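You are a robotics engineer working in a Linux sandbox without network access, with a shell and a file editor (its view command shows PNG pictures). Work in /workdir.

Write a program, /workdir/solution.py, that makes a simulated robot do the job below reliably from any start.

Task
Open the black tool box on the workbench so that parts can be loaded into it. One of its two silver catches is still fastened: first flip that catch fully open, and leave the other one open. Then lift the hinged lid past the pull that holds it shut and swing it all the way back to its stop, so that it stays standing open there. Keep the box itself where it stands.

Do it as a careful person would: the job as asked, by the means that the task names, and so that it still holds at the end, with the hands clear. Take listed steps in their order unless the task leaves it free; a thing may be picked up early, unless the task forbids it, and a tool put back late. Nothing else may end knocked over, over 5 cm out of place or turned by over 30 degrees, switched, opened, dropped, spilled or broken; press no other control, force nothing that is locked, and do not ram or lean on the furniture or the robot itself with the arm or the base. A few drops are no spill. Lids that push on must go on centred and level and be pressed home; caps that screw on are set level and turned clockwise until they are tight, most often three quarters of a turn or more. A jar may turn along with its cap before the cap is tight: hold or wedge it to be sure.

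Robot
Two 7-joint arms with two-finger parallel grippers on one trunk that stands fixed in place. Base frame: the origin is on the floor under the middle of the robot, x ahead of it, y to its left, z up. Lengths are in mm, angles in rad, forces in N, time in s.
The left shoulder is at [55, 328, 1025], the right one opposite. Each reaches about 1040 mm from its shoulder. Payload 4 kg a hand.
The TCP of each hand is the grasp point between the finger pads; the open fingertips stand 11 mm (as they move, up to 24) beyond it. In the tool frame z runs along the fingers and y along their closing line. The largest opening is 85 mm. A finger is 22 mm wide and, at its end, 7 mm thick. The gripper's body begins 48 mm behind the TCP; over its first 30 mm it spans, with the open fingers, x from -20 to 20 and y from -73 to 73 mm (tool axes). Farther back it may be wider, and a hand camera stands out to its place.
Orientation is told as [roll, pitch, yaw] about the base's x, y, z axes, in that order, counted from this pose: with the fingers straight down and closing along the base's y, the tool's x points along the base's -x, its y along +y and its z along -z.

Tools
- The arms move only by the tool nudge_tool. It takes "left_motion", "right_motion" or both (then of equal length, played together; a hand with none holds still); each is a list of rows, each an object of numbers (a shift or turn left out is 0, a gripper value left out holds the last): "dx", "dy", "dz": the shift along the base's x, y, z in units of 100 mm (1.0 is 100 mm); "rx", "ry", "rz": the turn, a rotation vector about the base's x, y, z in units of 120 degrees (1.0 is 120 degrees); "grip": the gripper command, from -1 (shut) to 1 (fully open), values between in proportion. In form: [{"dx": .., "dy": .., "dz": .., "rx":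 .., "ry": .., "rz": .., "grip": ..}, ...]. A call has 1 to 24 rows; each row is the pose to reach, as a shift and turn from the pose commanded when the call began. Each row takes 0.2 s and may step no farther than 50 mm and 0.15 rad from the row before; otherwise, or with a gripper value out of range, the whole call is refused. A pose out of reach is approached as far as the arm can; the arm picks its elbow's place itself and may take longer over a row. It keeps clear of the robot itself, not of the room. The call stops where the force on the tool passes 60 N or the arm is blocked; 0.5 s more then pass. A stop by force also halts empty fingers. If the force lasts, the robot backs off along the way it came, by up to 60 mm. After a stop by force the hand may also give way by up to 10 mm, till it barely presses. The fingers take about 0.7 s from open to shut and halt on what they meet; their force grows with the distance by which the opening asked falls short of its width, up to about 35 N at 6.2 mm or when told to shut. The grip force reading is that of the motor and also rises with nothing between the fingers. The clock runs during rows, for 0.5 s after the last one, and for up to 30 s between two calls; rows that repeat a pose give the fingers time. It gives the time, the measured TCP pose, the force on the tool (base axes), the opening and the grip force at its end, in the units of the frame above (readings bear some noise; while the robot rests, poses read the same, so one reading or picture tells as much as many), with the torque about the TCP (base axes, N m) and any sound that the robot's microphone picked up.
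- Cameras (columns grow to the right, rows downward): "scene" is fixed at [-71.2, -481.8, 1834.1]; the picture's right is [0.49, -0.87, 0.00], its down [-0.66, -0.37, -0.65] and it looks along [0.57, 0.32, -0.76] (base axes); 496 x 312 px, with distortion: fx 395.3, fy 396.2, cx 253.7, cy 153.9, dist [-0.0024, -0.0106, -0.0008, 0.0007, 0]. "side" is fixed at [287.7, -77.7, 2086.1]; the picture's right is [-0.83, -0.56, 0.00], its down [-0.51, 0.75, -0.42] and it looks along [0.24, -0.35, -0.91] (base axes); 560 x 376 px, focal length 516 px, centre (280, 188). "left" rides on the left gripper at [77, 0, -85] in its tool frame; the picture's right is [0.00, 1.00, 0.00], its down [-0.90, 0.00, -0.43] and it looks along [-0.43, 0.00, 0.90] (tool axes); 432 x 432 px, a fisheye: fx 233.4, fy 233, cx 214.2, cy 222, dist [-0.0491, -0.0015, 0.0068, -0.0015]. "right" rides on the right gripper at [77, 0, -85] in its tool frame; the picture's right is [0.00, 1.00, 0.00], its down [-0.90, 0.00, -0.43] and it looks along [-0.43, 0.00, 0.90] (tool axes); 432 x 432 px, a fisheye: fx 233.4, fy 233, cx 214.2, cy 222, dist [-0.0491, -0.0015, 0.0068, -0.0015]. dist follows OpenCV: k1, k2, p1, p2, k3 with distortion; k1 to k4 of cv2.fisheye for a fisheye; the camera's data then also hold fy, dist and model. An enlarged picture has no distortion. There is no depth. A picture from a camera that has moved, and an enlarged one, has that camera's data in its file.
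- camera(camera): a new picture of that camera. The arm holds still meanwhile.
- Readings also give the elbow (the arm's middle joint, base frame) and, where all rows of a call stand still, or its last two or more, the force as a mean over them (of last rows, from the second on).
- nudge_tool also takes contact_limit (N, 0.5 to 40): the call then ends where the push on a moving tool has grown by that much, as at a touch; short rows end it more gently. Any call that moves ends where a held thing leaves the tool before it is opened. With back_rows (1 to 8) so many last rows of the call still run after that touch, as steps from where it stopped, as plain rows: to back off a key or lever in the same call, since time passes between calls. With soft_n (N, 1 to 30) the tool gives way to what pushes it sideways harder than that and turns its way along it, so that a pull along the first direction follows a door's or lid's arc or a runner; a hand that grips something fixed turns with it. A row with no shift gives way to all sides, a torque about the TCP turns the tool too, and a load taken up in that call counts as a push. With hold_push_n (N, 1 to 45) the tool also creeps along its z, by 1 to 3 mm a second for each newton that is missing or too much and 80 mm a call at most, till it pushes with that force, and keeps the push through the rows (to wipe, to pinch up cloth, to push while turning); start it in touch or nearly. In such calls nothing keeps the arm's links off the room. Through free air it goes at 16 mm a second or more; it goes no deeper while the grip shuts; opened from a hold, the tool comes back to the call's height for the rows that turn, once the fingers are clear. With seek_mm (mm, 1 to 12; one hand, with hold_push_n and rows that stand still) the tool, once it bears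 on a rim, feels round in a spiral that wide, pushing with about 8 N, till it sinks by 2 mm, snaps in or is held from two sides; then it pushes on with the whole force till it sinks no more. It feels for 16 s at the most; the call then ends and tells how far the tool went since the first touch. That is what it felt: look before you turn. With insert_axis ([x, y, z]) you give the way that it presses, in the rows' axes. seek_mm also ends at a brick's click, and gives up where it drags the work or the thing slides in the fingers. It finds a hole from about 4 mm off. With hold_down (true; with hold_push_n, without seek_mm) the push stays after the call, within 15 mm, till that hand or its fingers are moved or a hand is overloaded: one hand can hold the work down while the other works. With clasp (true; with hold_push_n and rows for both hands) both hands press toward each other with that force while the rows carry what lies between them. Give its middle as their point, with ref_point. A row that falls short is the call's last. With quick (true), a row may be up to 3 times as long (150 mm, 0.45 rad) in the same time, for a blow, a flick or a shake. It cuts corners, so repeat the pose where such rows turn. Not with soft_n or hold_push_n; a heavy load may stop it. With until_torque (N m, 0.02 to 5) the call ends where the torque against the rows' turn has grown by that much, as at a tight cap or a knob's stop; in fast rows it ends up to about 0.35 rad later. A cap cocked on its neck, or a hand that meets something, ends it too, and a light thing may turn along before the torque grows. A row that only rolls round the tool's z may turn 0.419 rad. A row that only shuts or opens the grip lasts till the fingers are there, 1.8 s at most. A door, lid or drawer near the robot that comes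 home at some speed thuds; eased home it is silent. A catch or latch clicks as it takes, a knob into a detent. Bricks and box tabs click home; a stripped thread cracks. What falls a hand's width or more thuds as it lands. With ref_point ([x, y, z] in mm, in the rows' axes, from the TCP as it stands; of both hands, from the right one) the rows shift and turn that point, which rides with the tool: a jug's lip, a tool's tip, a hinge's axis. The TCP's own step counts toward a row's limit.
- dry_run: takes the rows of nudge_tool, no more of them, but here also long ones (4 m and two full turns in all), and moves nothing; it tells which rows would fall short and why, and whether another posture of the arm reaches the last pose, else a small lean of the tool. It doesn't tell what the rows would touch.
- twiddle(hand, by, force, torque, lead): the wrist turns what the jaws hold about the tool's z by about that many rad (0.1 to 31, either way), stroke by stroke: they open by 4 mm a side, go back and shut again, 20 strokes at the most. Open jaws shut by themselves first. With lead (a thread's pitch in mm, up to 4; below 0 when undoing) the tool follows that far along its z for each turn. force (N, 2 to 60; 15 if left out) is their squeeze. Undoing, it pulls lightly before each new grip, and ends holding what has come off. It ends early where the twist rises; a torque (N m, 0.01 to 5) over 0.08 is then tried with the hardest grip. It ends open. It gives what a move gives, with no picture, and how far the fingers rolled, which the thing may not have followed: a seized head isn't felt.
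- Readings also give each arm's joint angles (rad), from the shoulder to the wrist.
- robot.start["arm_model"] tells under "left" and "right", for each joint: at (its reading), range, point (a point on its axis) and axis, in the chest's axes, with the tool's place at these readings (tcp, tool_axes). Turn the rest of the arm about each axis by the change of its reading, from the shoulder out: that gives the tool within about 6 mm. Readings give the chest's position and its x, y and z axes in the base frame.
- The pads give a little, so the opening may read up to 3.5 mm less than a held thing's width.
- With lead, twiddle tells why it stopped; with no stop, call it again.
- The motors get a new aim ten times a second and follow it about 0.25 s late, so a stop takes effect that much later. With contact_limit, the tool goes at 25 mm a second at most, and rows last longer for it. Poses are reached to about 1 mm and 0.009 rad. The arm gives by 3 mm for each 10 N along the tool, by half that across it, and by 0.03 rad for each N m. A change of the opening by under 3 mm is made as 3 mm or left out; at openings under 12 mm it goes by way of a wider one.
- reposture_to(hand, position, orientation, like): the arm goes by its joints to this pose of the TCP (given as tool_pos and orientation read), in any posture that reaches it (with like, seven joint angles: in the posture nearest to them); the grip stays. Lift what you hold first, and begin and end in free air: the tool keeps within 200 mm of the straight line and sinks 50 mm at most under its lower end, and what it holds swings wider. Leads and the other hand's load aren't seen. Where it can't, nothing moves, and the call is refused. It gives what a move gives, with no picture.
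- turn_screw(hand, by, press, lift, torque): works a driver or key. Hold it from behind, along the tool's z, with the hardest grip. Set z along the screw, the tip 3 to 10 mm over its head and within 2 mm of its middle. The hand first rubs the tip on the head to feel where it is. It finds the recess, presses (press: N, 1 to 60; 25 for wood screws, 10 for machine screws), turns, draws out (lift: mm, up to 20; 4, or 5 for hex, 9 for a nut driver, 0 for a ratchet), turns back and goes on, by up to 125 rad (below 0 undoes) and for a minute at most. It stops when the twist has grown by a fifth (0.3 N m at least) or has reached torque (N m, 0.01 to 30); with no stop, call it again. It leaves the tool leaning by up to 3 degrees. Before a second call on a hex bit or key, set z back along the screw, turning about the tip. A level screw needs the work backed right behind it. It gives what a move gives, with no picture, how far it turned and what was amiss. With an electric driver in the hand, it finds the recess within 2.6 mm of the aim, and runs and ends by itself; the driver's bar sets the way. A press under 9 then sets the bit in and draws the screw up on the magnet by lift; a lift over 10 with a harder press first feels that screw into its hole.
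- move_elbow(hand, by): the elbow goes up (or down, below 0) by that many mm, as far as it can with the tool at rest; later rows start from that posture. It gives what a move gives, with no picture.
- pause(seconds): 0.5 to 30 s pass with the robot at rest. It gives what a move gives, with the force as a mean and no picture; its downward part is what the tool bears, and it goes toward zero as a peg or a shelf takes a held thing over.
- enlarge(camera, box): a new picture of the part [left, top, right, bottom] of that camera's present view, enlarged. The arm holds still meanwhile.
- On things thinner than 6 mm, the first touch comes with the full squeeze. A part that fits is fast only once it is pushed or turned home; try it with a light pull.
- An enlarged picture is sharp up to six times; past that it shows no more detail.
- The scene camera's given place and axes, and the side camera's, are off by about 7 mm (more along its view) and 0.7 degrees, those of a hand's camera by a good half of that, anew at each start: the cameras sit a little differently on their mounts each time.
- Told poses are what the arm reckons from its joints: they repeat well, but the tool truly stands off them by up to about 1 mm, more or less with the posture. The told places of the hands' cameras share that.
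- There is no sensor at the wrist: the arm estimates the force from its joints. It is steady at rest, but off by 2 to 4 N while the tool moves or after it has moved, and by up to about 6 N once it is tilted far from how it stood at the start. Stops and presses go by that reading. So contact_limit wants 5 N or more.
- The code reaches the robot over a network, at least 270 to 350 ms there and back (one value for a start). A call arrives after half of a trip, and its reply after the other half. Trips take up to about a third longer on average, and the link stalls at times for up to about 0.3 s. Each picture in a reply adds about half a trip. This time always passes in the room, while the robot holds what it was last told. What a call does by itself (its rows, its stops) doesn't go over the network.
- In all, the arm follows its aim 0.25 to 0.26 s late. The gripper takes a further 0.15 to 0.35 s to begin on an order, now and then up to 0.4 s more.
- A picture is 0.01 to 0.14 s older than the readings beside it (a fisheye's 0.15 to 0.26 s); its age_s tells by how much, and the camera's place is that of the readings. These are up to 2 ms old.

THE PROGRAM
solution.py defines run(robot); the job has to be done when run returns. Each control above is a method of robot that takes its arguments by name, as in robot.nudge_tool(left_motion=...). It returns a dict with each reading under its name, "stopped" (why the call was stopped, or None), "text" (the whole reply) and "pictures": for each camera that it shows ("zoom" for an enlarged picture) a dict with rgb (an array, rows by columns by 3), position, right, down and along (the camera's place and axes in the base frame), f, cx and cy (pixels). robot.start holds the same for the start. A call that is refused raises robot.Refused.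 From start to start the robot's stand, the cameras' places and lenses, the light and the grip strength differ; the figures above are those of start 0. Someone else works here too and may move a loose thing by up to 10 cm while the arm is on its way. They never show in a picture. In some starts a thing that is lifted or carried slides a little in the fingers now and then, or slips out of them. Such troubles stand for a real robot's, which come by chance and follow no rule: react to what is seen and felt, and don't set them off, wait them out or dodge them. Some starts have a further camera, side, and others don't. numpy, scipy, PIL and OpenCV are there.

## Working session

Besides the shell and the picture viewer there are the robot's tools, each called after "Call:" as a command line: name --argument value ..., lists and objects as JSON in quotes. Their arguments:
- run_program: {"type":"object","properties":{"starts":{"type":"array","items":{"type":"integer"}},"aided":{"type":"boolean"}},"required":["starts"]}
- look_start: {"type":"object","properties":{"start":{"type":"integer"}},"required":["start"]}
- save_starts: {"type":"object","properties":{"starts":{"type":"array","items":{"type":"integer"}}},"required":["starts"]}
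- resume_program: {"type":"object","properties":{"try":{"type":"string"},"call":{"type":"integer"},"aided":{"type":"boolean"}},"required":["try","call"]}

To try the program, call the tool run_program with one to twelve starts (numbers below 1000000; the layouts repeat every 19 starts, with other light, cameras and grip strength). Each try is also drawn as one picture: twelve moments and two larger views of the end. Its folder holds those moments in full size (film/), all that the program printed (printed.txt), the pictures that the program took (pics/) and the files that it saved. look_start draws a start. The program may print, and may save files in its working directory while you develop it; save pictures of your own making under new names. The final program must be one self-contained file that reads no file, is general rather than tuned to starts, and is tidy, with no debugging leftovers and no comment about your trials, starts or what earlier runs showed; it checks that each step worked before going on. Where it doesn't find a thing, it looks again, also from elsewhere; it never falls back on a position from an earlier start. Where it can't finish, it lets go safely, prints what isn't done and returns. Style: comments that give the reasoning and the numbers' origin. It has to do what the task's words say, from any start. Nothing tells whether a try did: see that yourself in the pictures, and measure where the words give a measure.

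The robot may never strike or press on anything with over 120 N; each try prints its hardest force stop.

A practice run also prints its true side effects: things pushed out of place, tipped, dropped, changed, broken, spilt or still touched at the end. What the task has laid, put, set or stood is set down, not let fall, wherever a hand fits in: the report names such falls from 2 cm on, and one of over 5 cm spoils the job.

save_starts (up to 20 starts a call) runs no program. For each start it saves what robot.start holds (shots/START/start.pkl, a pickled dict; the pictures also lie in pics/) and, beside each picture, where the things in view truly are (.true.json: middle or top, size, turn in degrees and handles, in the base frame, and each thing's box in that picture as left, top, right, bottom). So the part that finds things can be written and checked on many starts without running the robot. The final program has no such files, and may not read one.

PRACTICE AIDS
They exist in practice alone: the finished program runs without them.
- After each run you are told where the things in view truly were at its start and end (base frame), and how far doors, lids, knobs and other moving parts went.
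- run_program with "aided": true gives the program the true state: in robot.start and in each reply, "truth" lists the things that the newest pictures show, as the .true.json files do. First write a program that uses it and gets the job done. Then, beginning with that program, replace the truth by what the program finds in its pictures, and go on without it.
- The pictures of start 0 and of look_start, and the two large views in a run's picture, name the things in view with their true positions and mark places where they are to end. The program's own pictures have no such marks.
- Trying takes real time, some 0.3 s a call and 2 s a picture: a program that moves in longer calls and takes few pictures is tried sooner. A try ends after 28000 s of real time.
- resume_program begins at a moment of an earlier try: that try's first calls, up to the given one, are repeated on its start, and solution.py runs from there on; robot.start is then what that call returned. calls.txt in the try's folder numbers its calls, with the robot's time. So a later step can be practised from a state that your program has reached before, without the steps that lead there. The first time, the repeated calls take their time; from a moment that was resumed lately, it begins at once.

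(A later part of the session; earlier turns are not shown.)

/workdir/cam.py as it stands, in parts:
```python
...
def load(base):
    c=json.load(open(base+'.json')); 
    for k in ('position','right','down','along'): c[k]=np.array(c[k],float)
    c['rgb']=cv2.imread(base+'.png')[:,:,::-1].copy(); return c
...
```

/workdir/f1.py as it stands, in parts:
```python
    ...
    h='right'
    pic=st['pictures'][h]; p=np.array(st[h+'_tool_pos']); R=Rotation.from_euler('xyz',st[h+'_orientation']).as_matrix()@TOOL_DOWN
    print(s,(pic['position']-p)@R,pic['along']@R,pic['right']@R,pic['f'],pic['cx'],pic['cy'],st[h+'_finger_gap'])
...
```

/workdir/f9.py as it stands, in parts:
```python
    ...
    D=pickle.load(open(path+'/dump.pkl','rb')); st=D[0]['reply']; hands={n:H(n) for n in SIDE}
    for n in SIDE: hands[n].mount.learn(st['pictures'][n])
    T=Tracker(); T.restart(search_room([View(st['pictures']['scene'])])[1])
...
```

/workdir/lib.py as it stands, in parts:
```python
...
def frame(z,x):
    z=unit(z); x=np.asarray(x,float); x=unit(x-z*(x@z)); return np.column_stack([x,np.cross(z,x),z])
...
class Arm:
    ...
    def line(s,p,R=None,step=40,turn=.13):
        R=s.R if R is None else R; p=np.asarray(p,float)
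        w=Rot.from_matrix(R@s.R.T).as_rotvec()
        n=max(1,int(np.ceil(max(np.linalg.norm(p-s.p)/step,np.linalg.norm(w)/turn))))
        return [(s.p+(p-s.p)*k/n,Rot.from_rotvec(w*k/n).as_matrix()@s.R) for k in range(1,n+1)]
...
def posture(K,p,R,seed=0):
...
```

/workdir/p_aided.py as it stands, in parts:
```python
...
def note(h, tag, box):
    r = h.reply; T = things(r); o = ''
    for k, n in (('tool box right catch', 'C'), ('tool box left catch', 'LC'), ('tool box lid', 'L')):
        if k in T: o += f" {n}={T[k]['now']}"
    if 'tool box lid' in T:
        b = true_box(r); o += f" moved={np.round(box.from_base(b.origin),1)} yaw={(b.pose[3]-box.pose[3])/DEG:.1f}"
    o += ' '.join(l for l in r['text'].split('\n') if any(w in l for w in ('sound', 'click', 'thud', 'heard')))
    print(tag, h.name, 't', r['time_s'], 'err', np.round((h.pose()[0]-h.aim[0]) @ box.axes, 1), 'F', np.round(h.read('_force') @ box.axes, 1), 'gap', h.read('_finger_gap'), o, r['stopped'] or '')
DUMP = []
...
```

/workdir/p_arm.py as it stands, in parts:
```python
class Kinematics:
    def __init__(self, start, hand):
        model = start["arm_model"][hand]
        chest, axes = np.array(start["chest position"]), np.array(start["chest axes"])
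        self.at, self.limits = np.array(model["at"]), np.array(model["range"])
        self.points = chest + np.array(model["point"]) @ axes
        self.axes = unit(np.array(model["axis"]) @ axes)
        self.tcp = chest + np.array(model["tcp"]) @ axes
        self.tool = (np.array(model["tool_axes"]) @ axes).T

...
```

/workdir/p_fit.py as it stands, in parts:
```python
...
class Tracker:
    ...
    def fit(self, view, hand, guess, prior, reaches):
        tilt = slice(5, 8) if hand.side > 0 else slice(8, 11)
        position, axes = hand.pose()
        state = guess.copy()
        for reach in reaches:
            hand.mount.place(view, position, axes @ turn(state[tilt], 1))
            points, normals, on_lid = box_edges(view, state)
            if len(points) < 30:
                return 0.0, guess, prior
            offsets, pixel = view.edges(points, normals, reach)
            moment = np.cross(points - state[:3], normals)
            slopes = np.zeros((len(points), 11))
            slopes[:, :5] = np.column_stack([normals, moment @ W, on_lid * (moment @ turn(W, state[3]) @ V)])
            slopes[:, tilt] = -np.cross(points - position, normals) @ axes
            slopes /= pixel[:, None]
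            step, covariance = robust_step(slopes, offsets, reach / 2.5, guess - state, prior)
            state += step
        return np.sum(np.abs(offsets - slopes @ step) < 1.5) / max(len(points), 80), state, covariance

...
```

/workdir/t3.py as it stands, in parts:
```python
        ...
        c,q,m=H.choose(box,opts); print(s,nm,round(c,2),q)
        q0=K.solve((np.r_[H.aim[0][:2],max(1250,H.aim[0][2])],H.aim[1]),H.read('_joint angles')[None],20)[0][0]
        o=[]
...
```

```bash
cd /workdir && cat > final.py <<'EOF'
"""Open the black tool box: flip its fastened catch, then swing its lid back to the stop.

The box is found by its dark outline, roughly in the fixed cameras and then to about 2 mm in a
hand's camera. It weighs about 1 kg and slides at 4 to 5 N, which the arms cannot feel, so no step
works by touch: each follows the part's own arc about its pivot and is checked in a picture.

1. One hand pinches the fastened catch by its edges and turns it down to its stop.
2. One hand, the lifter, raises the lid by its lip, far enough for a finger to go in.
3. The other, the carrier, takes the rim on a finger and pushes the lid up to where it balances.
4. It pinches the rim there and lays the lid against its stop, so that the lid does not fall on it.

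Lengths are in mm, angles in rad. A pose is the TCP's (position, rotation matrix). The box frame has
its origin in the middle of the hinge, U toward the back, V to the left along the hinge and W up.
"""

import cv2
import numpy as np
from scipy.spatial import ConvexHull
from scipy.spatial.transform import Rotation

DEG = np.pi / 180
U, V, W = np.eye(3)
TRIES = 4

# The robot, from its description.
SIDE = {"left": 1, "right": -1}
TOOL_DOWN = np.diag([-1.0, 1.0, -1.0])  # the tool's axes at orientation [0, 0, 0]
OPEN = 85.0                             # largest opening
FINGER_HALF_WIDTH = 11.0
CAMERA_PLACE = np.array([77.0, 0.0, -85.0])
TOUCH = 15.0                            # N; well above the force estimate's error of up to 6 N

# This make of box in its own frame, measured in hand-camera pictures.
BENCH = -128.0                                   # height of the surface that it stands on
FRONT = -210.0                                   # the lid's front wall at the rim, outside
RIM_INSIDE = -207.0                              # the same wall, inside
LIP_UNDERSIDE = 3.0                              # the lip in the middle of that wall
LID_DRAFT = 6 * DEG                              # that wall's lean
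CATCH_PIVOT = np.array([-217.0, 112.0, -28.0])   # the left catch's; the right one mirrors it
CATCH_WIDTH = 40.0
CATCH_LENGTH = 86.0                              # from the pivot to the top of the hook
CATCH_STOP = 90 * DEG
LID_BALANCE = 68 * DEG                           # its weight is over the hinge, within 2.5 degrees
LID_STOP = 105 * DEG
LID_AJAR = 12 * DEG                              # leaves a gap of 43 mm for the carrier's finger


class Unfinished(Exception):
    """The job cannot be finished; the text tells what is not done."""


# ------------------------------------------------------------------------------------ geometry

def unit(a):
    return a / np.linalg.norm(a, axis=-1, keepdims=True)


def turn(axis, angle):
    return Rotation.from_rotvec(np.asarray(axis, float) * angle).as_matrix()


def rotvec(matrix):
    return Rotation.from_matrix(matrix).as_rotvec()


def span(half, step):
    """Evenly spaced values from -half to half."""
    return np.arange(-half, half + step / 2, step)


def block(*values):
    """All the points that combine the values given for each coordinate."""
    return np.stack(np.meshgrid(*values, indexing="ij"), -1).reshape(-1, len(values)).astype(float)


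class Box:
    """The box frame, from [x, y, z, yaw] of the hinge's middle in the base frame."""

    def __init__(self, pose):
        self.origin = np.array(pose[:3], float)
        self.axes = turn(W, pose[3])

    def to_base(self, points):
        return self.origin + points @ self.axes.T

    def from_base(self, points):
        return (points - self.origin) @ self.axes

    def place(self, path):
        return [(self.to_base(p), self.axes @ r) for p, r in path]

    def distance(self, other):
        """How far the rim's corners lie from those of the other placing, at most."""
        corners = block((FRONT, 0), (-200, 200), (0,))
        return np.linalg.norm(self.to_base(corners) - other.to_base(corners), axis=1).max()


def attitude(pitch, yaw=0.0, camera_side=0):
    """Tool axes with the fingers along U, dipped by pitch and swung left by yaw.

    The camera is on top and the fingers close sideways; with camera_side it is on the left (1) or
    right (-1), and one finger is above the other.
    """
    lean = turn(V, pitch)
    up = lean @ W
    z = turn(up, yaw) @ lean @ U
    x = camera_side * np.cross(up, z) if camera_side else up
    return np.column_stack([x, np.cross(z, x), z])


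def backed(pose, by, rise=0.0):
    """The pose drawn back along the fingers, and raised."""
    return pose[0] - by * pose[1][:, 2] + rise * W, pose[1]


def subdivide(start, path, step, swing):
    """The path from start on, in steps no longer than step and turning no more than swing."""
    poses = []
    for p, r in path:
        shift, spin = p - start[0], rotvec(r @ start[1].T)
        n = int(np.ceil(max(np.linalg.norm(shift) / step, np.linalg.norm(spin) / swing, 1e-6)))
        poses += [(start[0] + shift * k / n, turn(spin, k / n) @ start[1]) for k in range(1, n + 1)]
        start = (p, r)
    return poses


# ----------------------------------------------------------------------- paths, in the box frame
# Each step has a `far` pose, over 100 mm above the box, where the arm may change its posture, and
# a `route`, all of which the arm has to follow in that one posture.

class SurveyMoves:
    """A look from the front and above that shows the whole box and both catches at a slant."""

    def __init__(self, pitch):
        self.far = backed((np.array([FRONT, 0.0, 40.0]), attitude(pitch)), 260)
        self.route = [self.far]


class CatchMoves:
    """Pinch a catch that stands at the angle start by its edges, and turn it to its stop."""

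    def __init__(self, side, pitch, start):
        self.pivot, self.pitch = CATCH_PIVOT * [1, side, 1], pitch
        self.far, self.mid = backed(self.holding(0), 190), backed(self.holding(0), 110)
        self.grasp = self.holding(start)
        self.near = backed(self.grasp, 40)
        # A degree beyond the stop, which the pads' give takes up, makes sure that it is reached.
        self.arc = [self.holding(a) for a in np.linspace(start, CATCH_STOP + 1 * DEG, 38)[1:]]
        self.route = [self.far, self.near, self.grasp, *self.arc[2::3], self.off(self.arc[-1]), self.mid, self.far]

    def holding(self, angle):
        # The fingertips (22.5 mm beyond the TCP at this opening) have their lower corners beside
        # the hook, 11 mm behind the plate and 10 mm under its top: there they just clear the lid.
        r = attitude(self.pitch)
        tcp = np.array([11.0, 0, CATCH_LENGTH - 10]) - 22.5 * r[:, 2] - FINGER_HALF_WIDTH * r[:, 0]
        pinch = np.array([1.0, 0, CATCH_LENGTH - 6])
        # The hand turns along while the hook snaps off the lid. After that the catch swivels between
        # the pads, or the wrist would end down at the bench.
        follow = turn(V, -min(angle, 32 * DEG))
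        return self.pivot + turn(V, -angle) @ pinch + follow @ (tcp - pinch), follow @ r

    @staticmethod
    def off(pose):
        """Where the opened fingers are clear of the hook, which points up once the catch is open."""
        return backed(pose, 25, 45)


class LipMoves:
    """Raise the lid by its lip on the tip of the shut fingers, which come from the given side."""

    def __init__(self, side, yaw, deeper):
        # Dipped by 22 degrees, the gripper's body passes over the open catches.
        r = attitude(22 * DEG, -side * yaw)
        # The tip's upper corner goes up to the wall, 12 mm off the lip's middle to leave the carrier
        # room. Shut, the tip is 24 mm beyond the TCP and 7 mm thick to either side.
        corner = np.array([FRONT - 0.5 - 7 * np.sin(yaw) + deeper, 12.0 * side, LIP_UNDERSIDE])
        to_tcp = -24 * r[:, 2] - FINGER_HALF_WIDTH * r[:, 0]
        self.under = (corner - 7 * W + to_tcp, r)
        self.far, self.mid, self.near = (backed(self.under, *way) for way in ((170, 130), (100, 70), (35, 0)))
        self.arc = [(turn(V, a) @ corner + to_tcp, r) for a in np.linspace(0, LID_AJAR, 13)]
        self.clear = backed(self.arc[-1], 50, -15)
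        # Out to the side, the lifter's camera sees the lid's angle past the carrier.
        self.park = (self.far[0] + 130 * side * V, r)
        self.route = [self.far, self.mid, self.near, self.under, self.arc[-1], self.clear, self.park]


class LidMoves:
    """Take the ajar lid, `along` from its middle toward the given side, and bring it to its stop."""

    def __init__(self, side, along, yaw):
        self.side, self.yaw = side, yaw
        self.rim = np.array([RIM_INSIDE, side * along, 0])
        self.inside = backed(self.under_rim(LID_AJAR), 0, -12)
        self.near, self.far = backed(self.inside, 70), backed(self.inside, 170, 130)
        self.away = backed(self.astride(LID_STOP), 330)
        self.route = [self.far, self.near, self.inside, *self.push(LID_AJAR, LID_BALANCE)[::4],
                      *self.carry(LID_BALANCE)[::4], self.astride(LID_STOP), self.away]

    def under_rim(self, angle):
        """The rim lies on the lower finger, 20 mm from its tip; the lid's wall is between the two."""
        pitch = 20 * DEG
        r = attitude(pitch, -self.side * self.yaw, self.side)
        return turn(V, angle) @ self.rim + 9 * r[:, 2] + OPEN / 2 * turn(V, pitch) @ W, r

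    def push(self, start, end):
        """Steps of up to 2 degrees that get shorter toward the end, so the lid does not coast on."""
        left = np.linspace(1, 0, 2 + int(abs(end - start) / (1.5 * DEG))) ** 1.3
        return [self.under_rim(a) for a in end + (start - end) * left]

    def astride(self, angle):
        """The fingers lie along the lid's front wall, one on each side, and shut over 18 mm of it."""
        r = attitude(angle - 90 * DEG + LID_DRAFT, -self.side * self.yaw, self.side)
        return turn(V, angle) @ self.rim - 6 * r[:, 2], r

    def carry(self, start):
        """Ends a degree short of the stop: the lid settles by its weight and the box is not tipped."""
        return [self.astride(a) for a in np.linspace(start, LID_STOP - 1 * DEG, 24)]


# -------------------------------------------------------------------------------------- seeing

def shell(height, front, corner, rounding):
    """Points on a tub with its rim at w = 0, rounded corners and walls that lean in by 5 degrees."""
    back, half_length, draft = -4.0, 199.0, 5 * DEG
    wall = abs(height) - rounding
    levels = [(0.0, 0.0)] + [(wall + rounding * np.sin(a), wall * np.tan(draft) + rounding * (1 - np.cos(a)))
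                             for a in np.linspace(draft, np.pi / 2, 5)]
    around = (np.arange(24) + 0.5) * np.pi / 12
    rays = np.column_stack([np.cos(around), np.sin(around)])
    rings = []
    for level, inset in levels:
        radius = max(corner - inset, 2.0)
        ring = np.sign(rays) * (np.array([(back - front) / 2, half_length]) - inset - radius) + radius * rays
        rings.append(np.column_stack([ring + [(back + front) / 2, 0], np.full(24, np.sign(height) * level)]))
    return np.vstack(rings)


# The box's shapes, fitted to its outline in hand-camera pictures: as two tubs, and as a plain block.
BODY = shell(-125.0, -213.0, 17.0, 3.0)
LID = shell(54.6, FRONT, 12.0, 8.0)
BOX_MIDDLE, BOX_HALF = np.array([-107.0, 0.0, -35.0]), np.array([100.0, 196.0, 89.0])
# Edges of a fastened catch's free end, from its pivot: points on them, and the way they run.
CATCH_EDGES = [(block((-0.5,), (-19.5, 19.5), np.arange(50, CATCH_LENGTH, 3)), W),
               (block(np.arange(2, 18, 4), (-20, 20), (CATCH_LENGTH - 1,)), U),
               (block((-2, 18.5), span(18, 3), (CATCH_LENGTH - 0.5,)), V)]
# In the tool frame: the open fingers' pads, and blocks that hold all of the gripper in its camera.
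PADS = [block((-11, 11), (42.9 * s, 49.9 * s), (-26, 11)) for s in (1, -1)]
GRIPPER = [block((-13, 13), (40 * s, 57 * s), (-30, 13)) for s in (1, -1)] + [block((-21, 21), (-76, 76), (-70, -25))]
CAMERA_AXES = turn(V, -np.arctan2(0.43, 0.903)) @ np.column_stack([V, -U, W])


class Outline:
    """A convex solid's outline from an eye: points on it, `spacing` rad apart, and outward normals."""

    def __init__(self, solid, eye, spacing=0.015):
        # In the hull of the solid and the eye, the faces that touch the eye graze the outline.
        cloud = np.vstack([solid, eye])
        hull = ConvexHull(cloud)
        cone = (hull.simplices == len(solid)).any(1)
        self.planes = hull.equations[cone]
        a, b = cloud[np.sort(hull.simplices[cone], 1)[:, :2].T]
        lengths = np.linalg.norm(unit(a - eye) - unit(b - eye), axis=1) + 1e-9
        ends = np.cumsum(lengths)
        steps = np.arange(spacing / 2, ends[-1], spacing)
        i = np.searchsorted(ends, steps)
        self.points = b[i] + (a[i] - b[i]) * ((ends[i] - steps) / lengths[i])[:, None]
        self.normals = self.planes[i, :3]

    def covers(self, points):
        """Which points appear inside the outline, or within 2 mm of it."""
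        return (points @ self.planes[:, :3].T + self.planes[:, 3]).max(-1) < 2.0


class View:
    """A picture with its camera. Whatever is outside it or hidden reads as NaN."""

    def __init__(self, picture):
        self.eye = np.array(picture["position"], float)
        self.axes = np.column_stack([picture[k] for k in ("right", "down", "along")])
        self.focal = np.array([picture["f"], picture.get("fy", picture["f"])])
        self.centre = np.array([picture["cx"], picture["cy"]])
        self.fisheye = picture.get("model") == "fisheye"
        self.dist = np.array(picture.get("dist", np.zeros(5)), float)
        self.rgb = cv2.GaussianBlur(picture["rgb"].astype(np.float32), (0, 0), 0.6)
        # Brightness plus colourfulness: sets the black box off even from a brown top in shadow.
        self.light = 2 * self.rgb.max(2) - self.rgb.min(2)

    def project(self, points):
        """Pixels, and whether the points lie within the fisheye's image circle of 62 degrees."""
        x, y, z = np.moveaxis((points - self.eye) @ self.axes, -1, 0)
        k, r = self.dist, np.hypot(x, y) + 1e-9
        t = np.arctan2(r, z)
        if self.fisheye:
            scale = t * np.polyval([*k[::-1], 1], t * t) / r
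        else:  # the tangential terms are worth under a pixel
            scale = np.polyval([k[4], k[1], k[0], 1], np.minimum(np.tan(t) ** 2, 1)) / np.maximum(z, 1)
        return np.stack([x * scale, y * scale], -1) * self.focal + self.centre, t < 62 * DEG

    def sample(self, image, points):
        """The image's values at a table (rows by columns by 3) of points."""
        pixels, ahead = self.project(points)
        pixels = np.where(ahead[..., None], pixels, -9).astype(np.float32)
        return cv2.remap(image, pixels, None, cv2.INTER_LINEAR, borderValue=(np.nan,) * 3)

    def blank(self, solid):
        pixels = self.project(Outline(solid, self.eye).points)[0].astype(np.int32)
        hidden = cv2.fillConvexPoly(np.zeros(self.light.shape, np.uint8), cv2.convexHull(pixels), 1) > 0
        self.light[hidden] = self.rgb[hidden] = np.nan

    def contrast(self, points, outward):
        """How much lighter it is outside the points than inside; the 40 quiets the grain in the dark."""
        inner, outer = self.sample(self.light, points - outward), self.sample(self.light, points + outward)
        return np.nan_to_num((outer - inner) / (outer + inner + 40))

    def edges(self, points, normals, reach):
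        """How many pixels along each normal, up to reach, a dark-to-light edge lies (inf if none).

        Also gives the size of a pixel at each point.
        """
        pixel = np.linalg.norm(points - self.eye, axis=1) / self.focal[0]
        steps = span(reach + 2.5, 0.5)
        light = self.sample(self.light, points[:, None] + (pixel[:, None] * normals)[:, None] * steps[:, None])
        # Of the steepest places, take the one with most contrast 2 px to either side, the nearer the
        # better, and refine it by a parabola through its neighbours.
        rise = np.nan_to_num(light[:, 6:-2] - light[:, 2:-6])
        steepest = (rise[:, 1:-1] >= rise[:, :-2]) & (rise[:, 1:-1] > rise[:, 2:])
        inner, outer = light[:, 1:-9], light[:, 9:-1]
        merit = steepest * np.nan_to_num((outer - inner) / (outer + inner + 40)) * (1 - 0.4 * (steps[5:-5] / reach) ** 2)
        rows, i = np.arange(len(points)), merit.argmax(1) + 1
        before, at, after = (rise[rows, i + d] for d in (-1, 0, 1))
        offsets = steps[i + 4] + 0.25 * (before - after) / np.minimum(before - 2 * at + after, -1e-6)
        return np.where(merit.max(1) > 0.07, offsets, np.inf), pixel


def robust_step(slopes, offsets, scale, pull, prior):
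    """The step that explains the offsets, ignoring those far over scale, and its covariance.

    Beforehand the step is believed to be `pull`, with the covariance `prior`.
    """
    found = np.isfinite(offsets)
    slopes, offsets, information = slopes[found], offsets[found], np.linalg.inv(prior)
    step = np.zeros(len(pull))
    for width in (2 * scale, 1.4 * scale, scale, scale):
        # Neighbouring points share their errors, so each counts as if twice as unsure.
        weights = 1 / (1 + ((offsets - slopes @ step) / width) ** 2) ** 2 / (2 * scale) ** 2
        covariance = np.linalg.inv(slopes.T @ (weights[:, None] * slopes) + information)
        step = covariance @ (slopes.T @ (weights * offsets) + information @ pull)
    return step, covariance


class Mount:
    """Where a hand's camera really sits. It is off by some mm, which the open fingertips reveal."""

    def __init__(self):
        self.error = np.zeros(6)  # shift and turn, in the tool frame
        self.brightest = 0.0

    def place(self, view, position=(0, 0, 0), axes=np.eye(3)):
        """Give the view its camera's true place for that pose of the tool."""
        view.eye = position + axes @ (CAMERA_PLACE + self.error[:3])
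        view.axes = axes @ turn(self.error[3:], 1) @ CAMERA_AXES

    def learn(self, picture):
        # The fingers stay put while the room changes behind them, so they stand out best in the
        # brightest that each pixel has been. Only their tips and inner faces border on the room.
        view = View(picture)
        view.light = self.brightest = np.maximum(view.light, self.brightest)
        view.eye, view.axes = CAMERA_PLACE, CAMERA_AXES
        lines = [Outline(pad, view.eye, 0.008) for pad in PADS]
        points, normals = np.vstack([line.points for line in lines]), np.vstack([line.normals for line in lines])
        bare = (points[:, 2] > 10.9) | ((np.abs(points[:, 1]) < 43) & (points[:, 2] > -20))
        points, normals = points[bare], normals[bare]
        # Try shifts of up to three times the stated error, then refine the best.
        shifts = block(span(12, 1), span(12, 1), span(15, 1.5))
        merit = view.contrast(points - shifts[:, None], 0.7 * normals).mean(1)
        self.error = np.r_[shifts[merit.argmax()], 0, 0, 0]
        prior = np.diag(np.repeat([3.0, 0.25 * DEG], 3) ** 2)
        for reach in (5, 3, 2):
            self.place(view)
            offsets, pixel = view.edges(points, normals, reach)
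            slopes = -np.hstack([normals, np.cross(points - view.eye, normals)]) / pixel[:, None]
            self.error += robust_step(slopes, offsets, reach / 3, -self.error, prior)[0]

    def view(self, picture, pose):
        """The view from that pose of the open hand, with the gripper blanked out."""
        self.learn(picture)
        view = View(picture)
        self.place(view)
        for part in GRIPPER:
            view.blank(part)
        self.place(view, *pose)
        return view


def search(views, middles, yaws, margin):
    """The (merit, middle, yaw) at which the plain block is darkest against its surroundings."""
    ends = (-1, 1)
    marks = np.vstack([block(span(0.75, 0.5), ends, ends), block(ends, span(0.875, 0.25), ends),
                       block(ends, ends, span(0.6, 0.6))])
    faces = np.trunc(marks)  # the two faces that meet at each mark's edge
    found = []
    for yaw in yaws:
        axes = turn(W, yaw)
        merit = 0
        for view in views:
            # An edge is part of the outline where just one of its faces is turned to the camera.
            on_outline = (((view.eye - middles) @ axes)[:, None] * faces > BOX_HALF).sum(-1) == 1
            contrast = view.contrast(middles[:, None] + marks * BOX_HALF @ axes.T, 0.7 * margin * faces @ axes.T)
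            merit = merit + (contrast * on_outline).sum(1) / np.maximum(on_outline.sum(1), 1)
        found.append((merit.max() / len(views), middles[merit.argmax()], yaw))
    return max(found, key=lambda entry: entry[0])


def search_near(views, middle, yaw, reach, rise):
    """The shut box's (merit, pose) within reach sideways, rise in height and reach / 4 degrees."""
    middles = middle + block(span(reach, reach / 10), span(reach, reach / 10), span(rise, 20))
    _, middle, yaw = search(views, middles, yaw + span(reach / 4, reach / 24) * DEG, 5 + reach / 12)
    middles = middle + block(span(12, 4), span(12, 4), span(rise / 2, 5))
    merit, middle, yaw = search(views, middles, yaw + span(4, 1) * DEG, 8)
    return merit, np.r_[middle - turn(W, yaw) @ BOX_MIDDLE, yaw]


def search_room(views):
    """The shut box's (merit, pose) anywhere in the arms' reach, at the heights of work benches."""
    middles = block(np.arange(250, 1200, 25), span(1000, 25), np.arange(750, 1101, 50))
    # Only places that look dark are worth a try.
    dark = [view.sample(view.light, middles[None])[0] < 0.5 * np.nanpercentile(view.light, 90) for view in views]
    if not np.any(dark):
        return 0.0, None
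    _, middle, yaw = search(views, middles[np.any(dark, 0)], np.arange(0, 180, 12) * DEG, 22)
    # The block looks the same from behind; the front is the long side that faces the robot.
    if middle @ turn(W, yaw) @ U < 0:
        yaw -= np.pi
    return search_near(views, middle, yaw, 40, 40)


def box_edges(view, state):
    """The visible outline of body and lid: points, normals, and which of them are the lid's."""
    box = Box(state)
    body, lid = (Outline(box.to_base(solid), view.eye) for solid in (BODY, LID @ turn(V, state[4]).T))
    points, normals = np.vstack([lid.points, body.points]), np.vstack([lid.normals, body.normals])
    on_lid = np.arange(len(points)) < len(lid.points)
    seen = ~np.where(on_lid, body.covers(points), lid.covers(points))
    seen &= np.isfinite(view.sample(view.light, points[None])[0])
    return points[seen], normals[seen], on_lid[seen]


class Tracker:
    """Gathers what the hands' cameras show of the box, as a Kalman filter.

    The state is the box's x, y, z and yaw, the lid's angle, and the tilt that is left in the left
    and in the right camera's mount (0.4 degrees, by the robot's description).
    """

    ENOUGH = 80  # outline points; a view with fewer is credited only with those that it has

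    def __init__(self, pose):
        self.state = np.r_[pose, np.zeros(7)]
        self.covariance = np.diag(np.r_[30, 30, 30, 7 * DEG, 0.1 * DEG, [0.4 * DEG] * 6] ** 2)

    @property
    def box(self):
        return Box(self.state)

    @property
    def lid(self):
        return self.state[4]

    def loosened(self, slide, lid=0.0):
        """The covariance if the box may have slid that far since, and the lid turned that far."""
        return self.covariance + np.diag(np.r_[slide, slide, 0.7, slide / 250, lid, np.zeros(6)] ** 2)

    def fit(self, view, hand, guess, prior, reaches):
        """Draw the outline onto the edges, sought ever nearer: (share matched, state, covariance)."""
        tilt = slice(5, 8) if hand.side > 0 else slice(8, 11)
        position, axes = hand.pose()
        state = guess.copy()
        for reach in reaches:
            hand.mount.place(view, position, axes @ turn(state[tilt], 1))
            points, normals, on_lid = box_edges(view, state)
            if len(points) < self.ENOUGH / 2:
                return 0.0, guess, prior
            offsets, pixel = view.edges(points, normals, reach)
            moment = np.cross(points - state[:3], normals)
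            slopes = np.zeros((len(points), 11))
            slopes[:, :5] = np.column_stack([normals, moment @ W, on_lid * (moment @ turn(W, state[3]) @ V)])
            slopes[:, tilt] = -np.cross(points - position, normals) @ axes
            slopes /= pixel[:, None]
            step, covariance = robust_step(slopes, offsets, reach / 2.5, guess - state, prior)
            state += step
        return np.sum(np.abs(offsets - slopes @ step) < 1.5) / max(len(points), self.ENOUGH), state, covariance

    def accept(self, needed, share, state, covariance):
        if share > needed:
            self.state, self.covariance = state, covariance
        return share > needed

    def find_box(self, view, hand):
        """Find the shut box where it was, or up to 120 mm from there, as someone may have moved it."""
        guess = np.r_[self.state[:4], 0, self.state[5:]]
        kept = self.fit(view, hand, guess, self.loosened(1), (6, 4, 3, 2))
        rise = 40 if self.covariance[2, 2] > 5 ** 2 else 0
        found = search_near([view], self.box.to_base(BOX_MIDDLE), guess[3], 120, rise)[1]
        moved = self.fit(view, hand, np.r_[found, guess[4:]], self.loosened(30), (12, 8, 5, 3, 2))
        # An outline that has only slipped along the box's length still matches on about half its way.
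        return self.accept(0.6, *(moved if moved[0] > kept[0] + 0.1 else kept))

    def find_lid(self, view, hand):
        """Find the lid's angle, with the box where it was. An arm may hide a third of the outline."""
        def merit(angle):
            points, normals, _ = box_edges(view, np.r_[self.state[:4], angle])
            return view.contrast(points[None], 5 * normals).sum() / max(len(points), self.ENOUGH)

        guess = self.state.copy()
        guess[4] = max(np.arange(0, LID_STOP + 5 * DEG, 2 * DEG), key=merit)
        return self.accept(0.5, *self.fit(view, hand, guess, self.loosened(1.5, 5 * DEG), (8, 5, 3, 2)))

    def catch_angle(self, view, side):
        """How far that catch of the shut box is open, in a survey view."""
        box, pivot = self.box, CATCH_PIVOT * [1, side, 1]
        # Fastened, its silver hook lies on the lid and is about three times as bright as the lid.
        hook, beside = (view.sample(view.light, box.to_base(pivot + block((5, 9, 13), across, (CATCH_LENGTH,)))[None])
                        for across in (span(12, 6), (-36, -30, 30, 36)))
        if np.median(hook) > 1.7 * np.median(beside):
            return 0.0

        # Else its edges tell. It mirrors the room, so any change of colour across them counts.
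        marks = np.vstack([points for points, _ in CATCH_EDGES])
        runs = np.vstack([np.tile(way, (len(points), 1)) for points, way in CATCH_EDGES])
        doubt = block(span(2, 1), span(2, 1), (0,)) @ box.axes.T

        def merit(angle):
            axes = box.axes @ turn(V, -angle)
            points = box.to_base(pivot) + marks @ axes.T
            across = 2 * unit(np.cross(runs @ axes.T, points - view.eye))
            one, other = (view.sample(view.rgb, points + doubt[:, None] + s * across) for s in (-1, 1))
            change = np.nan_to_num(np.linalg.norm(one - other, axis=-1))
            return (change / (change + 25)).mean(1).max()

        return max(np.linspace(0, CATCH_STOP, 31), key=merit)


# ---------------------------------------------------------------------------------------- arms

class Kinematics:
    """An arm's joints as the robot describes them. Works on many postures (rows of q) at once."""

    def __init__(self, start, name):
        model = start["arm_model"][name]
        chest, axes = np.array(start["chest position"]), np.array(start["chest axes"])
        self.at, self.limits = np.array(model["at"]), np.array(model["range"])
        self.points = chest + np.array(model["point"]) @ axes
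        self.axes = unit(np.array(model["axis"]) @ axes)
        self.tcp = chest + np.array(model["tcp"]) @ axes
        self.tool = (np.array(model["tool_axes"]) @ axes).T

    def forward(self, q):
        """The TCP, the tool's axes, and a point and the axis of each joint."""
        r, t = np.tile(np.eye(3), (len(q), 1, 1)), np.zeros((len(q), 3))
        points, axes = [], []
        for i in range(7):
            points.append(r @ self.points[i] + t)
            axes.append(r @ self.axes[i])
            r = r @ turn(self.axes[i], q[:, i, None] - self.at[i])
            t = points[-1] - r @ self.points[i]
        return r @ self.tcp + t, r @ self.tool, np.stack(points, 1), np.stack(axes, 1)

    def solve(self, pose, q, steps):
        """Damped least squares toward the pose: postures, errors (300 mm count as 1 rad), joints."""
        for _ in range(steps):
            tcp, r, points, axes = self.forward(q)
            error = np.hstack([(pose[0] - tcp) / 300, rotvec(pose[1] @ r.transpose(0, 2, 1))])
            slopes = np.concatenate([np.cross(axes, tcp[:, None] - points) / 300, axes], 2)
            normal = slopes.transpose(0, 2, 1) @ slopes + 0.002 * np.eye(6)
            dq = (slopes @ np.linalg.solve(normal, error[..., None]))[..., 0]
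            dq /= np.maximum(1, np.abs(dq).max(1, keepdims=True) / 0.4)
            q = np.clip(q + dq, *self.limits.T)
        return q, np.linalg.norm(error, axis=1), points

    def rate(self, box, route, present):
        """The postures from which the arm can follow the route, best first, and the best one's cost."""
        poses = box.place(route)
        poses = poses[:1] + subdivide(poses[0], poses[1:], 40, 0.15)
        seeds = np.random.default_rng(0).uniform(*(0.7 * self.limits.T), (80, 7))
        first, error, _ = self.solve(poses[0], seeds, 30)
        first = q = first[error < 0.003]
        if not len(first):
            return first, np.inf
        worst, travel = np.zeros(len(q)), np.zeros(len(q))
        for pose in poses:
            last = q
            q, error, points = self.solve(pose, q, 4)
            travel += np.abs(q - last).sum(1)
            # Stay off the joints' limits and off a straight elbow.
            margin = np.minimum(q - self.limits[:, 0], self.limits[:, 1] - q)
            margin[:, 3] = np.minimum(margin[:, 3], q[:, 3] - 0.3)
            cost = 4 * np.exp(-margin / 0.2).sum(1) + np.where(error > 0.01, np.inf, 0)
            # The robot does not keep its links off the room. So keep the elbow high, and the forearm
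            # 130 mm from the space round the box where tools stand, up to 240 mm high.
            shoulder, elbow, wrist = points[:, 1], points[:, 3], points[:, 5]
            cost += np.maximum(0, shoulder[:, 2] + 250 - elbow[:, 2]) / 100
            limb = box.from_base(np.linspace(elbow, wrist, 5))
            room = np.max([-340 - limb[..., 0], 330 - np.abs(limb[..., 1]), limb[..., 2] - BENCH - 240], 0)
            cost += np.maximum(0, 130 - room.min(0)) / 25
            worst = np.maximum(worst, cost)
        total = worst + 0.15 * (travel + np.abs(first - present)[:, :6].sum(1))
        return first[np.argsort(total)[:np.isfinite(total).sum()]], total.min()


class Hand:
    """One arm with its gripper and camera. Poses are in the base frame."""

    def __init__(self, robot, name):
        self.robot, self.name, self.side = robot, name, SIDE[name]
        self.kinematics = Kinematics(robot.start, name)
        self.mount = Mount()
        self.mount.learn(robot.start["pictures"][name])
        self.reply = robot.start
        self.aim = self.home = self.pose()  # aim is the pose last commanded, which rows count from
        self.home_joints = self.read("_joint angles")

    def read(self, what):
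        return np.array(self.reply[self.name + what])

    def pose(self):
        return self.read("_tool_pos"), Rotation.from_euler("xyz", self.read("_orientation")).as_matrix() @ TOOL_DOWN

    def look(self):
        return self.mount.view(self.robot.camera(camera=self.name)["pictures"][self.name], self.pose())

    def rows(self, poses, **extra):
        rows = []
        for p, r in poses:
            values = np.r_[(p - self.aim[0]) / 100, rotvec(r @ self.aim[1].T) / (120 * DEG)]
            rows.append(dict(zip(("dx", "dy", "dz", "rx", "ry", "rz"), values.tolist()), **extra))
        return {self.name + "_motion": rows}

    def move(self, path, step=30.0, **options):
        """Follow the path at up to `step` a row. False if it was stopped or fell 20 mm short."""
        poses = subdivide(self.aim, path, step, min(0.12, step / 60))
        for i in range(0, len(poses), 24):
            part = poses[i:i + 24]
            self.reply = self.robot.nudge_tool(**self.rows(part), **options)
            if not self.arrived(part[-1]):
                return False
        return True

    def arrived(self, pose):
        there = not self.reply["stopped"] and np.linalg.norm(self.pose()[0] - pose[0]) < 20
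        self.aim = pose if there else self.pose()
        return there

    def grip(self, gap):
        """Ask for that opening and give the one reached."""
        self.reply = self.robot.nudge_tool(**self.rows([self.aim] * 3, grip=2 * gap / OPEN - 1))
        return float(self.read("_finger_gap"))

    def take_posture(self, pose, postures):
        """Go to the pose in the best of the postures, or in a lesser one where that is refused."""
        orientation = Rotation.from_matrix(pose[1] @ TOOL_DOWN).as_euler("xyz")
        for joints in postures[::1 + len(postures) // 8]:
            try:
                self.reply = self.robot.reposture_to(hand=self.name, position=pose[0].tolist(),
                                                     orientation=orientation.tolist(), like=joints.tolist())
            except self.robot.Refused:
                continue
            return self.arrived(pose)
        return self.move([pose])

    def rise(self):
        """Go up to 1250 mm, out of the other arm's way and well above a bench and what is on it."""
        position, axes = self.aim
        self.move([(np.r_[position[:2], max(position[2], 1250)], axes)])
        self.home, self.home_joints = self.aim, self.read("_joint angles")

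    def at_home(self):
        return np.linalg.norm(self.aim[0] - self.home[0]) < 1

    def go_home(self):
        return self.at_home() or self.take_posture(self.home, [self.home_joints])


class Plan:
    """The cheapest of the options by which a hand could do a step, and the postures for it."""

    def __init__(self, hand, box, options):
        rated = [(*hand.kinematics.rate(box, moves.route, hand.read("_joint angles")), moves) for moves in options]
        self.postures, self.cost, self.moves = min(rated, key=lambda entry: entry[1])
        self.hand, self.box = hand, box

    def begin(self):
        return np.isfinite(self.cost) and self.hand.take_posture(self.box.place([self.moves.far])[0], self.postures)


# ------------------------------------------------------------------------------------- the job

class Job:
    """The steps. Whether it works or not, each one ends with the hands open and in free air."""

    def __init__(self, robot):
        self.robot = robot
        self.hands = [Hand(robot, name) for name in SIDE]
        self.tracker = None

    def go(self, hand, *path, **options):
        """Move along a path in the box frame, by what is known of the box now."""
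        return hand.move(self.tracker.box.place(path), **options)

    def begin_alone(self, options):
        """Bring the better placed hand to its far pose, the other one home. Gives its plan, or None."""
        plan, unused = sorted((Plan(hand, self.tracker.box, options) for hand in self.hands), key=lambda p: p.cost)
        return plan if unused.hand.go_home() and plan.begin() else None

    def room_views(self):
        """Sets of views to search: the fixed cameras', then the hands' own, ahead and to the sides."""
        fixed = [name for name in ("scene", "side") if name in self.robot.start["pictures"]]
        for hand in self.hands:
            hand.go_home()
        yield [View(self.robot.camera(camera=name)["pictures"][name]) for name in fixed]
        for yaw in (0, 45 * DEG):
            for hand in self.hands:
                # High enough to look down on a bench, with the camera dipped by about 50 degrees.
                lookout = np.array([550, 330 * hand.side, 1400]), turn(W, hand.side * yaw) @ attitude(25 * DEG)
                if all(h.go_home() for h in self.hands) and hand.move([lookout]):
                    yield [hand.look()]

    def survey(self):
        """Look at the shut box where it is thought to be. Gives the view, or None if it is not there."""
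        plan = self.begin_alone([SurveyMoves(50 * DEG)])
        if plan:
            view = plan.hand.look()
            if self.tracker.find_box(view, plan.hand):
                return view
        return None

    def find_box(self):
        """A survey view of the box, after a search of the room if need be."""
        view = self.tracker and self.survey()
        if view:
            return view
        for views in self.room_views():
            merit, pose = search_room(views)
            # The box's outline has a contrast of about 0.3.
            if merit > 0.15:
                self.tracker = Tracker(pose)
                view = self.survey()
                if view:
                    return view
        raise Unfinished("I cannot find the tool box, or cannot get to it")

    def approach(self, plan):
        """Go from far to near, with a look at each stage. False, and back at far, if the plan is stale."""
        hand, moves = plan.hand, plan.moves
        way_back = []
        for stage in (moves.far, moves.mid, moves.near):
            fine = self.go(hand, stage, contact_limit=TOUCH)
            # From near, too little of the outline may be in the picture to go by.
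            fine = fine and (self.tracker.find_box(hand.look(), hand) or stage is moves.near)
            # The stages leave 20 mm of room or more, so a smaller shift is simply followed.
            if not fine or self.tracker.box.distance(plan.box) > 20:
                hand.move(way_back)
                return False
            way_back.insert(0, hand.aim)
        return self.go(hand, moves.near)

    def flip_catch(self, side, angle):
        """True if the catch stayed in the fingers all the way to its stop."""
        plan = self.begin_alone([CatchMoves(side, pitch * DEG, angle) for pitch in (38, 45, 55, 65)])
        if not plan or not self.approach(plan):
            return False
        hand, moves = plan.hand, plan.moves

        def holds():  # the opening may read up to 3.5 mm under the width
            return abs(hand.grip(0) - CATCH_WIDTH) < 5

        hand.grip(CATCH_WIDTH + 20)
        flipped = (self.go(hand, moves.grasp, step=8, contact_limit=TOUCH) and holds()
                   and self.go(hand, *moves.arc, step=8) and holds())
        hand.grip(CATCH_WIDTH + 26)
        hand.move([moves.off(hand.aim)], step=10)
        hand.grip(OPEN)
        self.go(hand, moves.mid, moves.far)
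        return flipped

    def open_catches(self):
        """Flip what is not open, till a survey shows both catches open."""
        doubtful = None  # a catch that was not held to its stop
        for tries_left in range(TRIES, -1, -1):
            view = self.find_box()
            angles = {side: self.tracker.catch_angle(view, side) for side in SIDE.values()}
            side = min(angles, key=angles.get)
            # From above, an open catch's angle shows to about 8 degrees; the fingers tell the rest.
            if angles[side] > CATCH_STOP - 12 * DEG:
                if not doubtful:
                    return
                side = doubtful
            if tries_left:
                doubtful = None if self.flip_catch(side, angles[side]) else side
        raise Unfinished("a catch is not fully open, so I left the lid shut")

    def see_lid(self, hand):
        """The lid's angle, by a second look from higher up if need be; None if it cannot be told."""
        stand = hand.aim
        found = self.tracker.find_lid(hand.look(), hand)
        if not found:
            found = hand.move([backed(stand, 20, 60)]) and self.tracker.find_lid(hand.look(), hand)
            hand.move([stand])
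        return self.tracker.lid if found else None

    def lid_is_off(self, hand):
        """Whether the lid is seen raised; from the front its angle may read 5 degrees low."""
        return (self.see_lid(hand) or 0) > LID_AJAR / 2

    def share_out(self, deeper):
        """Plans for the lifter and the carrier. Each comes from its own side, so the arms do not cross."""
        box, pairs = self.tracker.box, []
        for lifter, carrier in (self.hands, self.hands[::-1]):
            lips = [LipMoves(lifter.side, yaw * DEG, deeper) for yaw in (0, 15, 30)]
            # The rim is free 160 mm from the middle, outside a catch, and at 62, between it and the lip.
            lids = [LidMoves(carrier.side, along, yaw * DEG)
                    for along, yaw in ((160, 0), (160, 12), (160, 25), (62, 12), (62, 25))]
            pairs.append((Plan(lifter, box, lips), Plan(carrier, box, lids)))
        return min(pairs, key=lambda pair: pair[0].cost + pair[1].cost)

    def raise_lid(self, lifting, carrying):
        """Lift the lid past its pull and hand it over. True if it then lies on the carrier's finger."""
        lifter, lip, carrier, lid = lifting.hand, lifting.moves, carrying.hand, carrying.moves
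        # The hand that is still in front of the box makes room first.
        ready = all(plan.begin() for plan in sorted((lifting, carrying), key=lambda p: p.hand.at_home()))
        if not (ready and self.tracker.find_box(carrier.look(), carrier) and self.approach(lifting)):
            return False

        lifter.grip(0)
        way_out = [lip.near]
        if self.go(lifter, lip.under, step=5, contact_limit=TOUCH):
            way_out = [*lip.arc[::-1], lip.under, lip.near]
            if self.go(lifter, *lip.arc, step=4) and self.lid_is_off(carrier):
                # Six degrees more take the lip 20 mm off the lifter's tip.
                if (self.go(carrier, lid.near) and self.go(carrier, lid.inside, step=8, contact_limit=TOUCH)
                        and self.go(carrier, *lid.push(LID_AJAR, LID_AJAR + 6 * DEG), step=4)):
                    self.go(lifter, lip.clear, step=10)
                    self.go(lifter, lip.park)
                    lifter.grip(OPEN)
                    if self.lid_is_off(lifter):
                        return True
                    self.lower_lid(carrier, lid, LID_AJAR)
                    return False
                self.go(carrier, lid.near, lid.far, step=10)
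        self.go(lifter, *way_out, step=4)
        self.go(lifter, lip.mid, lip.far)
        lifter.grip(OPEN)
        return False

    def lower_lid(self, carrier, lid, angle):
        """Let the lid down on the finger, to 5 degrees where the finger still fits, and draw it out."""
        way_down = lid.push(angle, 5 * DEG)
        self.go(carrier, *way_down, backed(way_down[-1], 70), step=8)
        self.go(carrier, lid.far)

    def balance_lid(self, carrier, lid, watcher):
        """Push the lid up till it stays without the finger. False, with the lid let down, if it does not."""
        start = LID_AJAR + 6 * DEG
        for top in LID_BALANCE + np.arange(TRIES) * 2 * DEG:
            if not self.go(carrier, *lid.push(start, top), step=8):
                break
            # The finger drops by 25 mm but stays under the rim; a lid that follows it sinks by 10 degrees.
            self.go(carrier, backed(lid.under_rim(top), 12, -25), step=5)
            start, angle = top, self.see_lid(watcher)
            if angle is None or angle < LID_AJAR:
                break
            if angle > top - 5 * DEG:
                return True
        self.lower_lid(carrier, lid, start)
        return False

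    def lay_lid_back(self, carrier, lid, watcher):
        """Carry the standing lid to its stop. True if it is seen there once the hand is away."""
        for _ in range(TRIES):
            angle = self.tracker.lid
            # Farther back than this, it is already sinking to the stop by its own weight.
            if angle < LID_BALANCE + 6 * DEG:
                grasp = lid.astride(angle)
                if self.go(carrier, backed(grasp, 40), step=10) and self.go(carrier, grasp, step=8, contact_limit=TOUCH):
                    carrier.grip(20)
                    # The wall is 4 mm thick; empty fingers read 0.
                    if 1 < carrier.grip(0) < 10:
                        self.go(carrier, *lid.carry(angle), step=8)
                    carrier.grip(40)
            carrier.move([backed(carrier.aim, 100)], step=15)
            carrier.grip(OPEN)
            self.go(carrier, lid.away)
            # From the side the angle shows to about a degree.
            angle = self.see_lid(watcher)
            if angle is None or angle < LID_BALANCE - 5 * DEG:
                return False
            if angle > LID_STOP - 3 * DEG:
                return True
        return False

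    def open_lid(self):
        for attempt in range(TRIES):
            if attempt:
                self.open_catches()
            # If the tip slipped off the lip, it goes 2 mm deeper the next time.
            lifting, carrying = self.share_out(2.0 * attempt)
            carry = carrying.hand, carrying.moves, lifting.hand
            if self.raise_lid(lifting, carrying) and self.balance_lid(*carry):
                if self.lay_lid_back(*carry):
                    return
                if self.tracker.lid > LID_AJAR:
                    raise Unfinished("the lid is up, but I did not see it at its stop")
        raise Unfinished("the catches are open, but the lid is not")


def run(robot):
    job = Job(robot)
    try:
        for hand in job.hands:
            hand.rise()
        job.open_catches()
        job.open_lid()
    except Unfinished as reason:
        print(f"Not done: {reason}.")
    else:
        print(f"Done: both catches are open and the lid stands at {job.tracker.lid / DEG:.0f} degrees.")
EOF
python - <<'EOF'
import pickle,numpy as np
exec(open('/workdir/final.py').read())
print(len(block(np.arange(250, 1200, 25), span(1000, 25), np.arange(750, 1101, 50))))
print([pickle.load(open(f'/workdir/shots/{s}/start.pkl','rb'))['left_finger_gap'] for s in range(19)])
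m=LidMoves(1,160,0)
for a,b in ((12,18),(18,68),(68,70),(70,70),(68,5)):
    left = np.linspace(1, 0, 2 + int(abs(b - a) / 1.5)) ** 1.3
    print(np.round(b+(a-b)*left,1))
EOF
awk 'length>120' final.py | wc -l; wc final.py
```

```text
24624
[85.1, 85.3, 85.0, 85.2, 85.1, 85.1, 85.0, 85.2, 85.2, 85.2, 85.2, 85.2, 85.1, 85.1, 85.1, 85.2, 85.1, 85.1, 85.1]
[12.  13.5 14.9 16.2 17.3 18. ]
[18.  19.9 21.8 23.7 25.5 27.3 29.2 30.9 32.7 34.5 36.2 37.9 39.6 41.3
 42.9 44.5 46.1 47.7 49.2 50.7 52.2 53.7 55.1 56.5 57.8 59.1 60.4 61.6
 62.8 63.9 64.9 65.9 66.7 67.5 68. ]
[68.  69.2 70. ]
[70. 70.]
[68.  66.1 64.2 62.3 60.5 58.6 56.8 55.  53.2 51.4 49.7 47.9 46.2 44.5
 42.8 41.1 39.4 37.8 36.1 34.5 32.9 31.4 29.8 28.3 26.8 25.3 23.9 22.4
 21.  19.6 18.3 17.  15.7 14.5 13.2 12.1 10.9  9.9  8.8  7.9  7.   6.2
  5.5  5. ]
2
  925  5962 46201 final.py
```

```bash
cd /workdir && python - <<'EOF'
s=open('final.py').read()
def rep(a,b):
    global s
    assert s.count(a)==1,(s.count(a),a)
    s=s.replace(a,b)
rep('''    def __init__(self, pitch):
        self.far = backed((np.array([FRONT, 0.0, 40.0]), attitude(pitch)), 260)
        self.route = [self.far]
''','''    def __init__(self, box):
        position, axes = backed((np.array([FRONT, 0.0, 40.0]), attitude(50 * DEG)), 260)
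        # The box's place may still be a guess, so stay above all that a bench is likely to hold.
        position[2] = max(position[2], 1150 - box.origin[2])
        self.far = (position, axes)
        self.route = [self.far]
''')
rep("[SurveyMoves(50 * DEG)]","[SurveyMoves(self.tracker.box)]")
rep('''        lifter.grip(0)
        way_out = [lip.near]
        if self.go(lifter, lip.under, step=5, contact_limit=TOUCH):
            way_out = [*lip.arc[::-1], lip.under, lip.near]
''','''        lifter.grip(0)
        way_out = [lip.near]
        if self.go(lifter, lip.under, step=5, contact_limit=TOUCH):
            way_out = [lip.under, lip.near]
''')
rep('''                    carrier.grip(40)
            carrier.move([backed(carrier.aim, 100)], step=15)
            carrier.grip(OPEN)
            self.go(carrier, lid.away)
''','''                    carrier.grip(40)
                carrier.move([backed(carrier.aim, 100)], step=15)
                carrier.grip(OPEN)
            self.go(carrier, lid.away)
''')
open('final.py','w').write(s)
EOF
cat > log_tail.py <<'EOF'


import sys as _sys
LOG = open('log.txt', 'w')
def _log(*a):
    print(*a, file=LOG, flush=True)
def _wrap(cls, name, show):
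    f = getattr(cls, name)
    def g(self, *a, **k):
        r = f(self, *a, **k)
        _log(name, show(self, r, *a, **k))
        return r
    setattr(cls, name, g)
np.set_printoptions(precision=1, suppress=True, linewidth=200)
_wrap(Tracker, 'accept', lambda s, r, n, sh, st, c: f"{_sys._getframe(2).f_code.co_name} {r} {sh:.2f} {st[:3]} yaw {st[3]/DEG:.1f} lid {st[4]/DEG:.1f}")
_wrap(Tracker, 'catch_angle', lambda s, r, v, side: f"{side} {r/DEG:.0f}")
_wrap(Hand, 'grip', lambda s, r, g: f"{s.name} {g} -> {r} t={s.reply['time_s']}")
_wrap(Hand, 'move', lambda s, r, path, **k: f"{s.name} {r} {s.pose()[0]} off {s.pose()[0]-path[-1][0] if len(path) else ''} F {s.read('_force')} {s.reply.get('stopped')} {[l for l in s.reply.get('text','').split(chr(10)) if 'sound' in l or 'hear' in l]}")
_wrap(Plan, 'begin', lambda s, r: f"{s.hand.name} {type(s.moves).__name__} {r} cost {s.cost:.1f} n={len(s.postures)}")
_sr = search_room
def search_room(v):
    r = _sr(v); _log('search_room', len(v), round(float(r[0]), 2), r[1]); return r
EOF
cat final.py log_tail.py > solution.py; python -c "exec(open('/workdir/solution.py').read())"; rm -f log.txt
```

```text
(no output)
```

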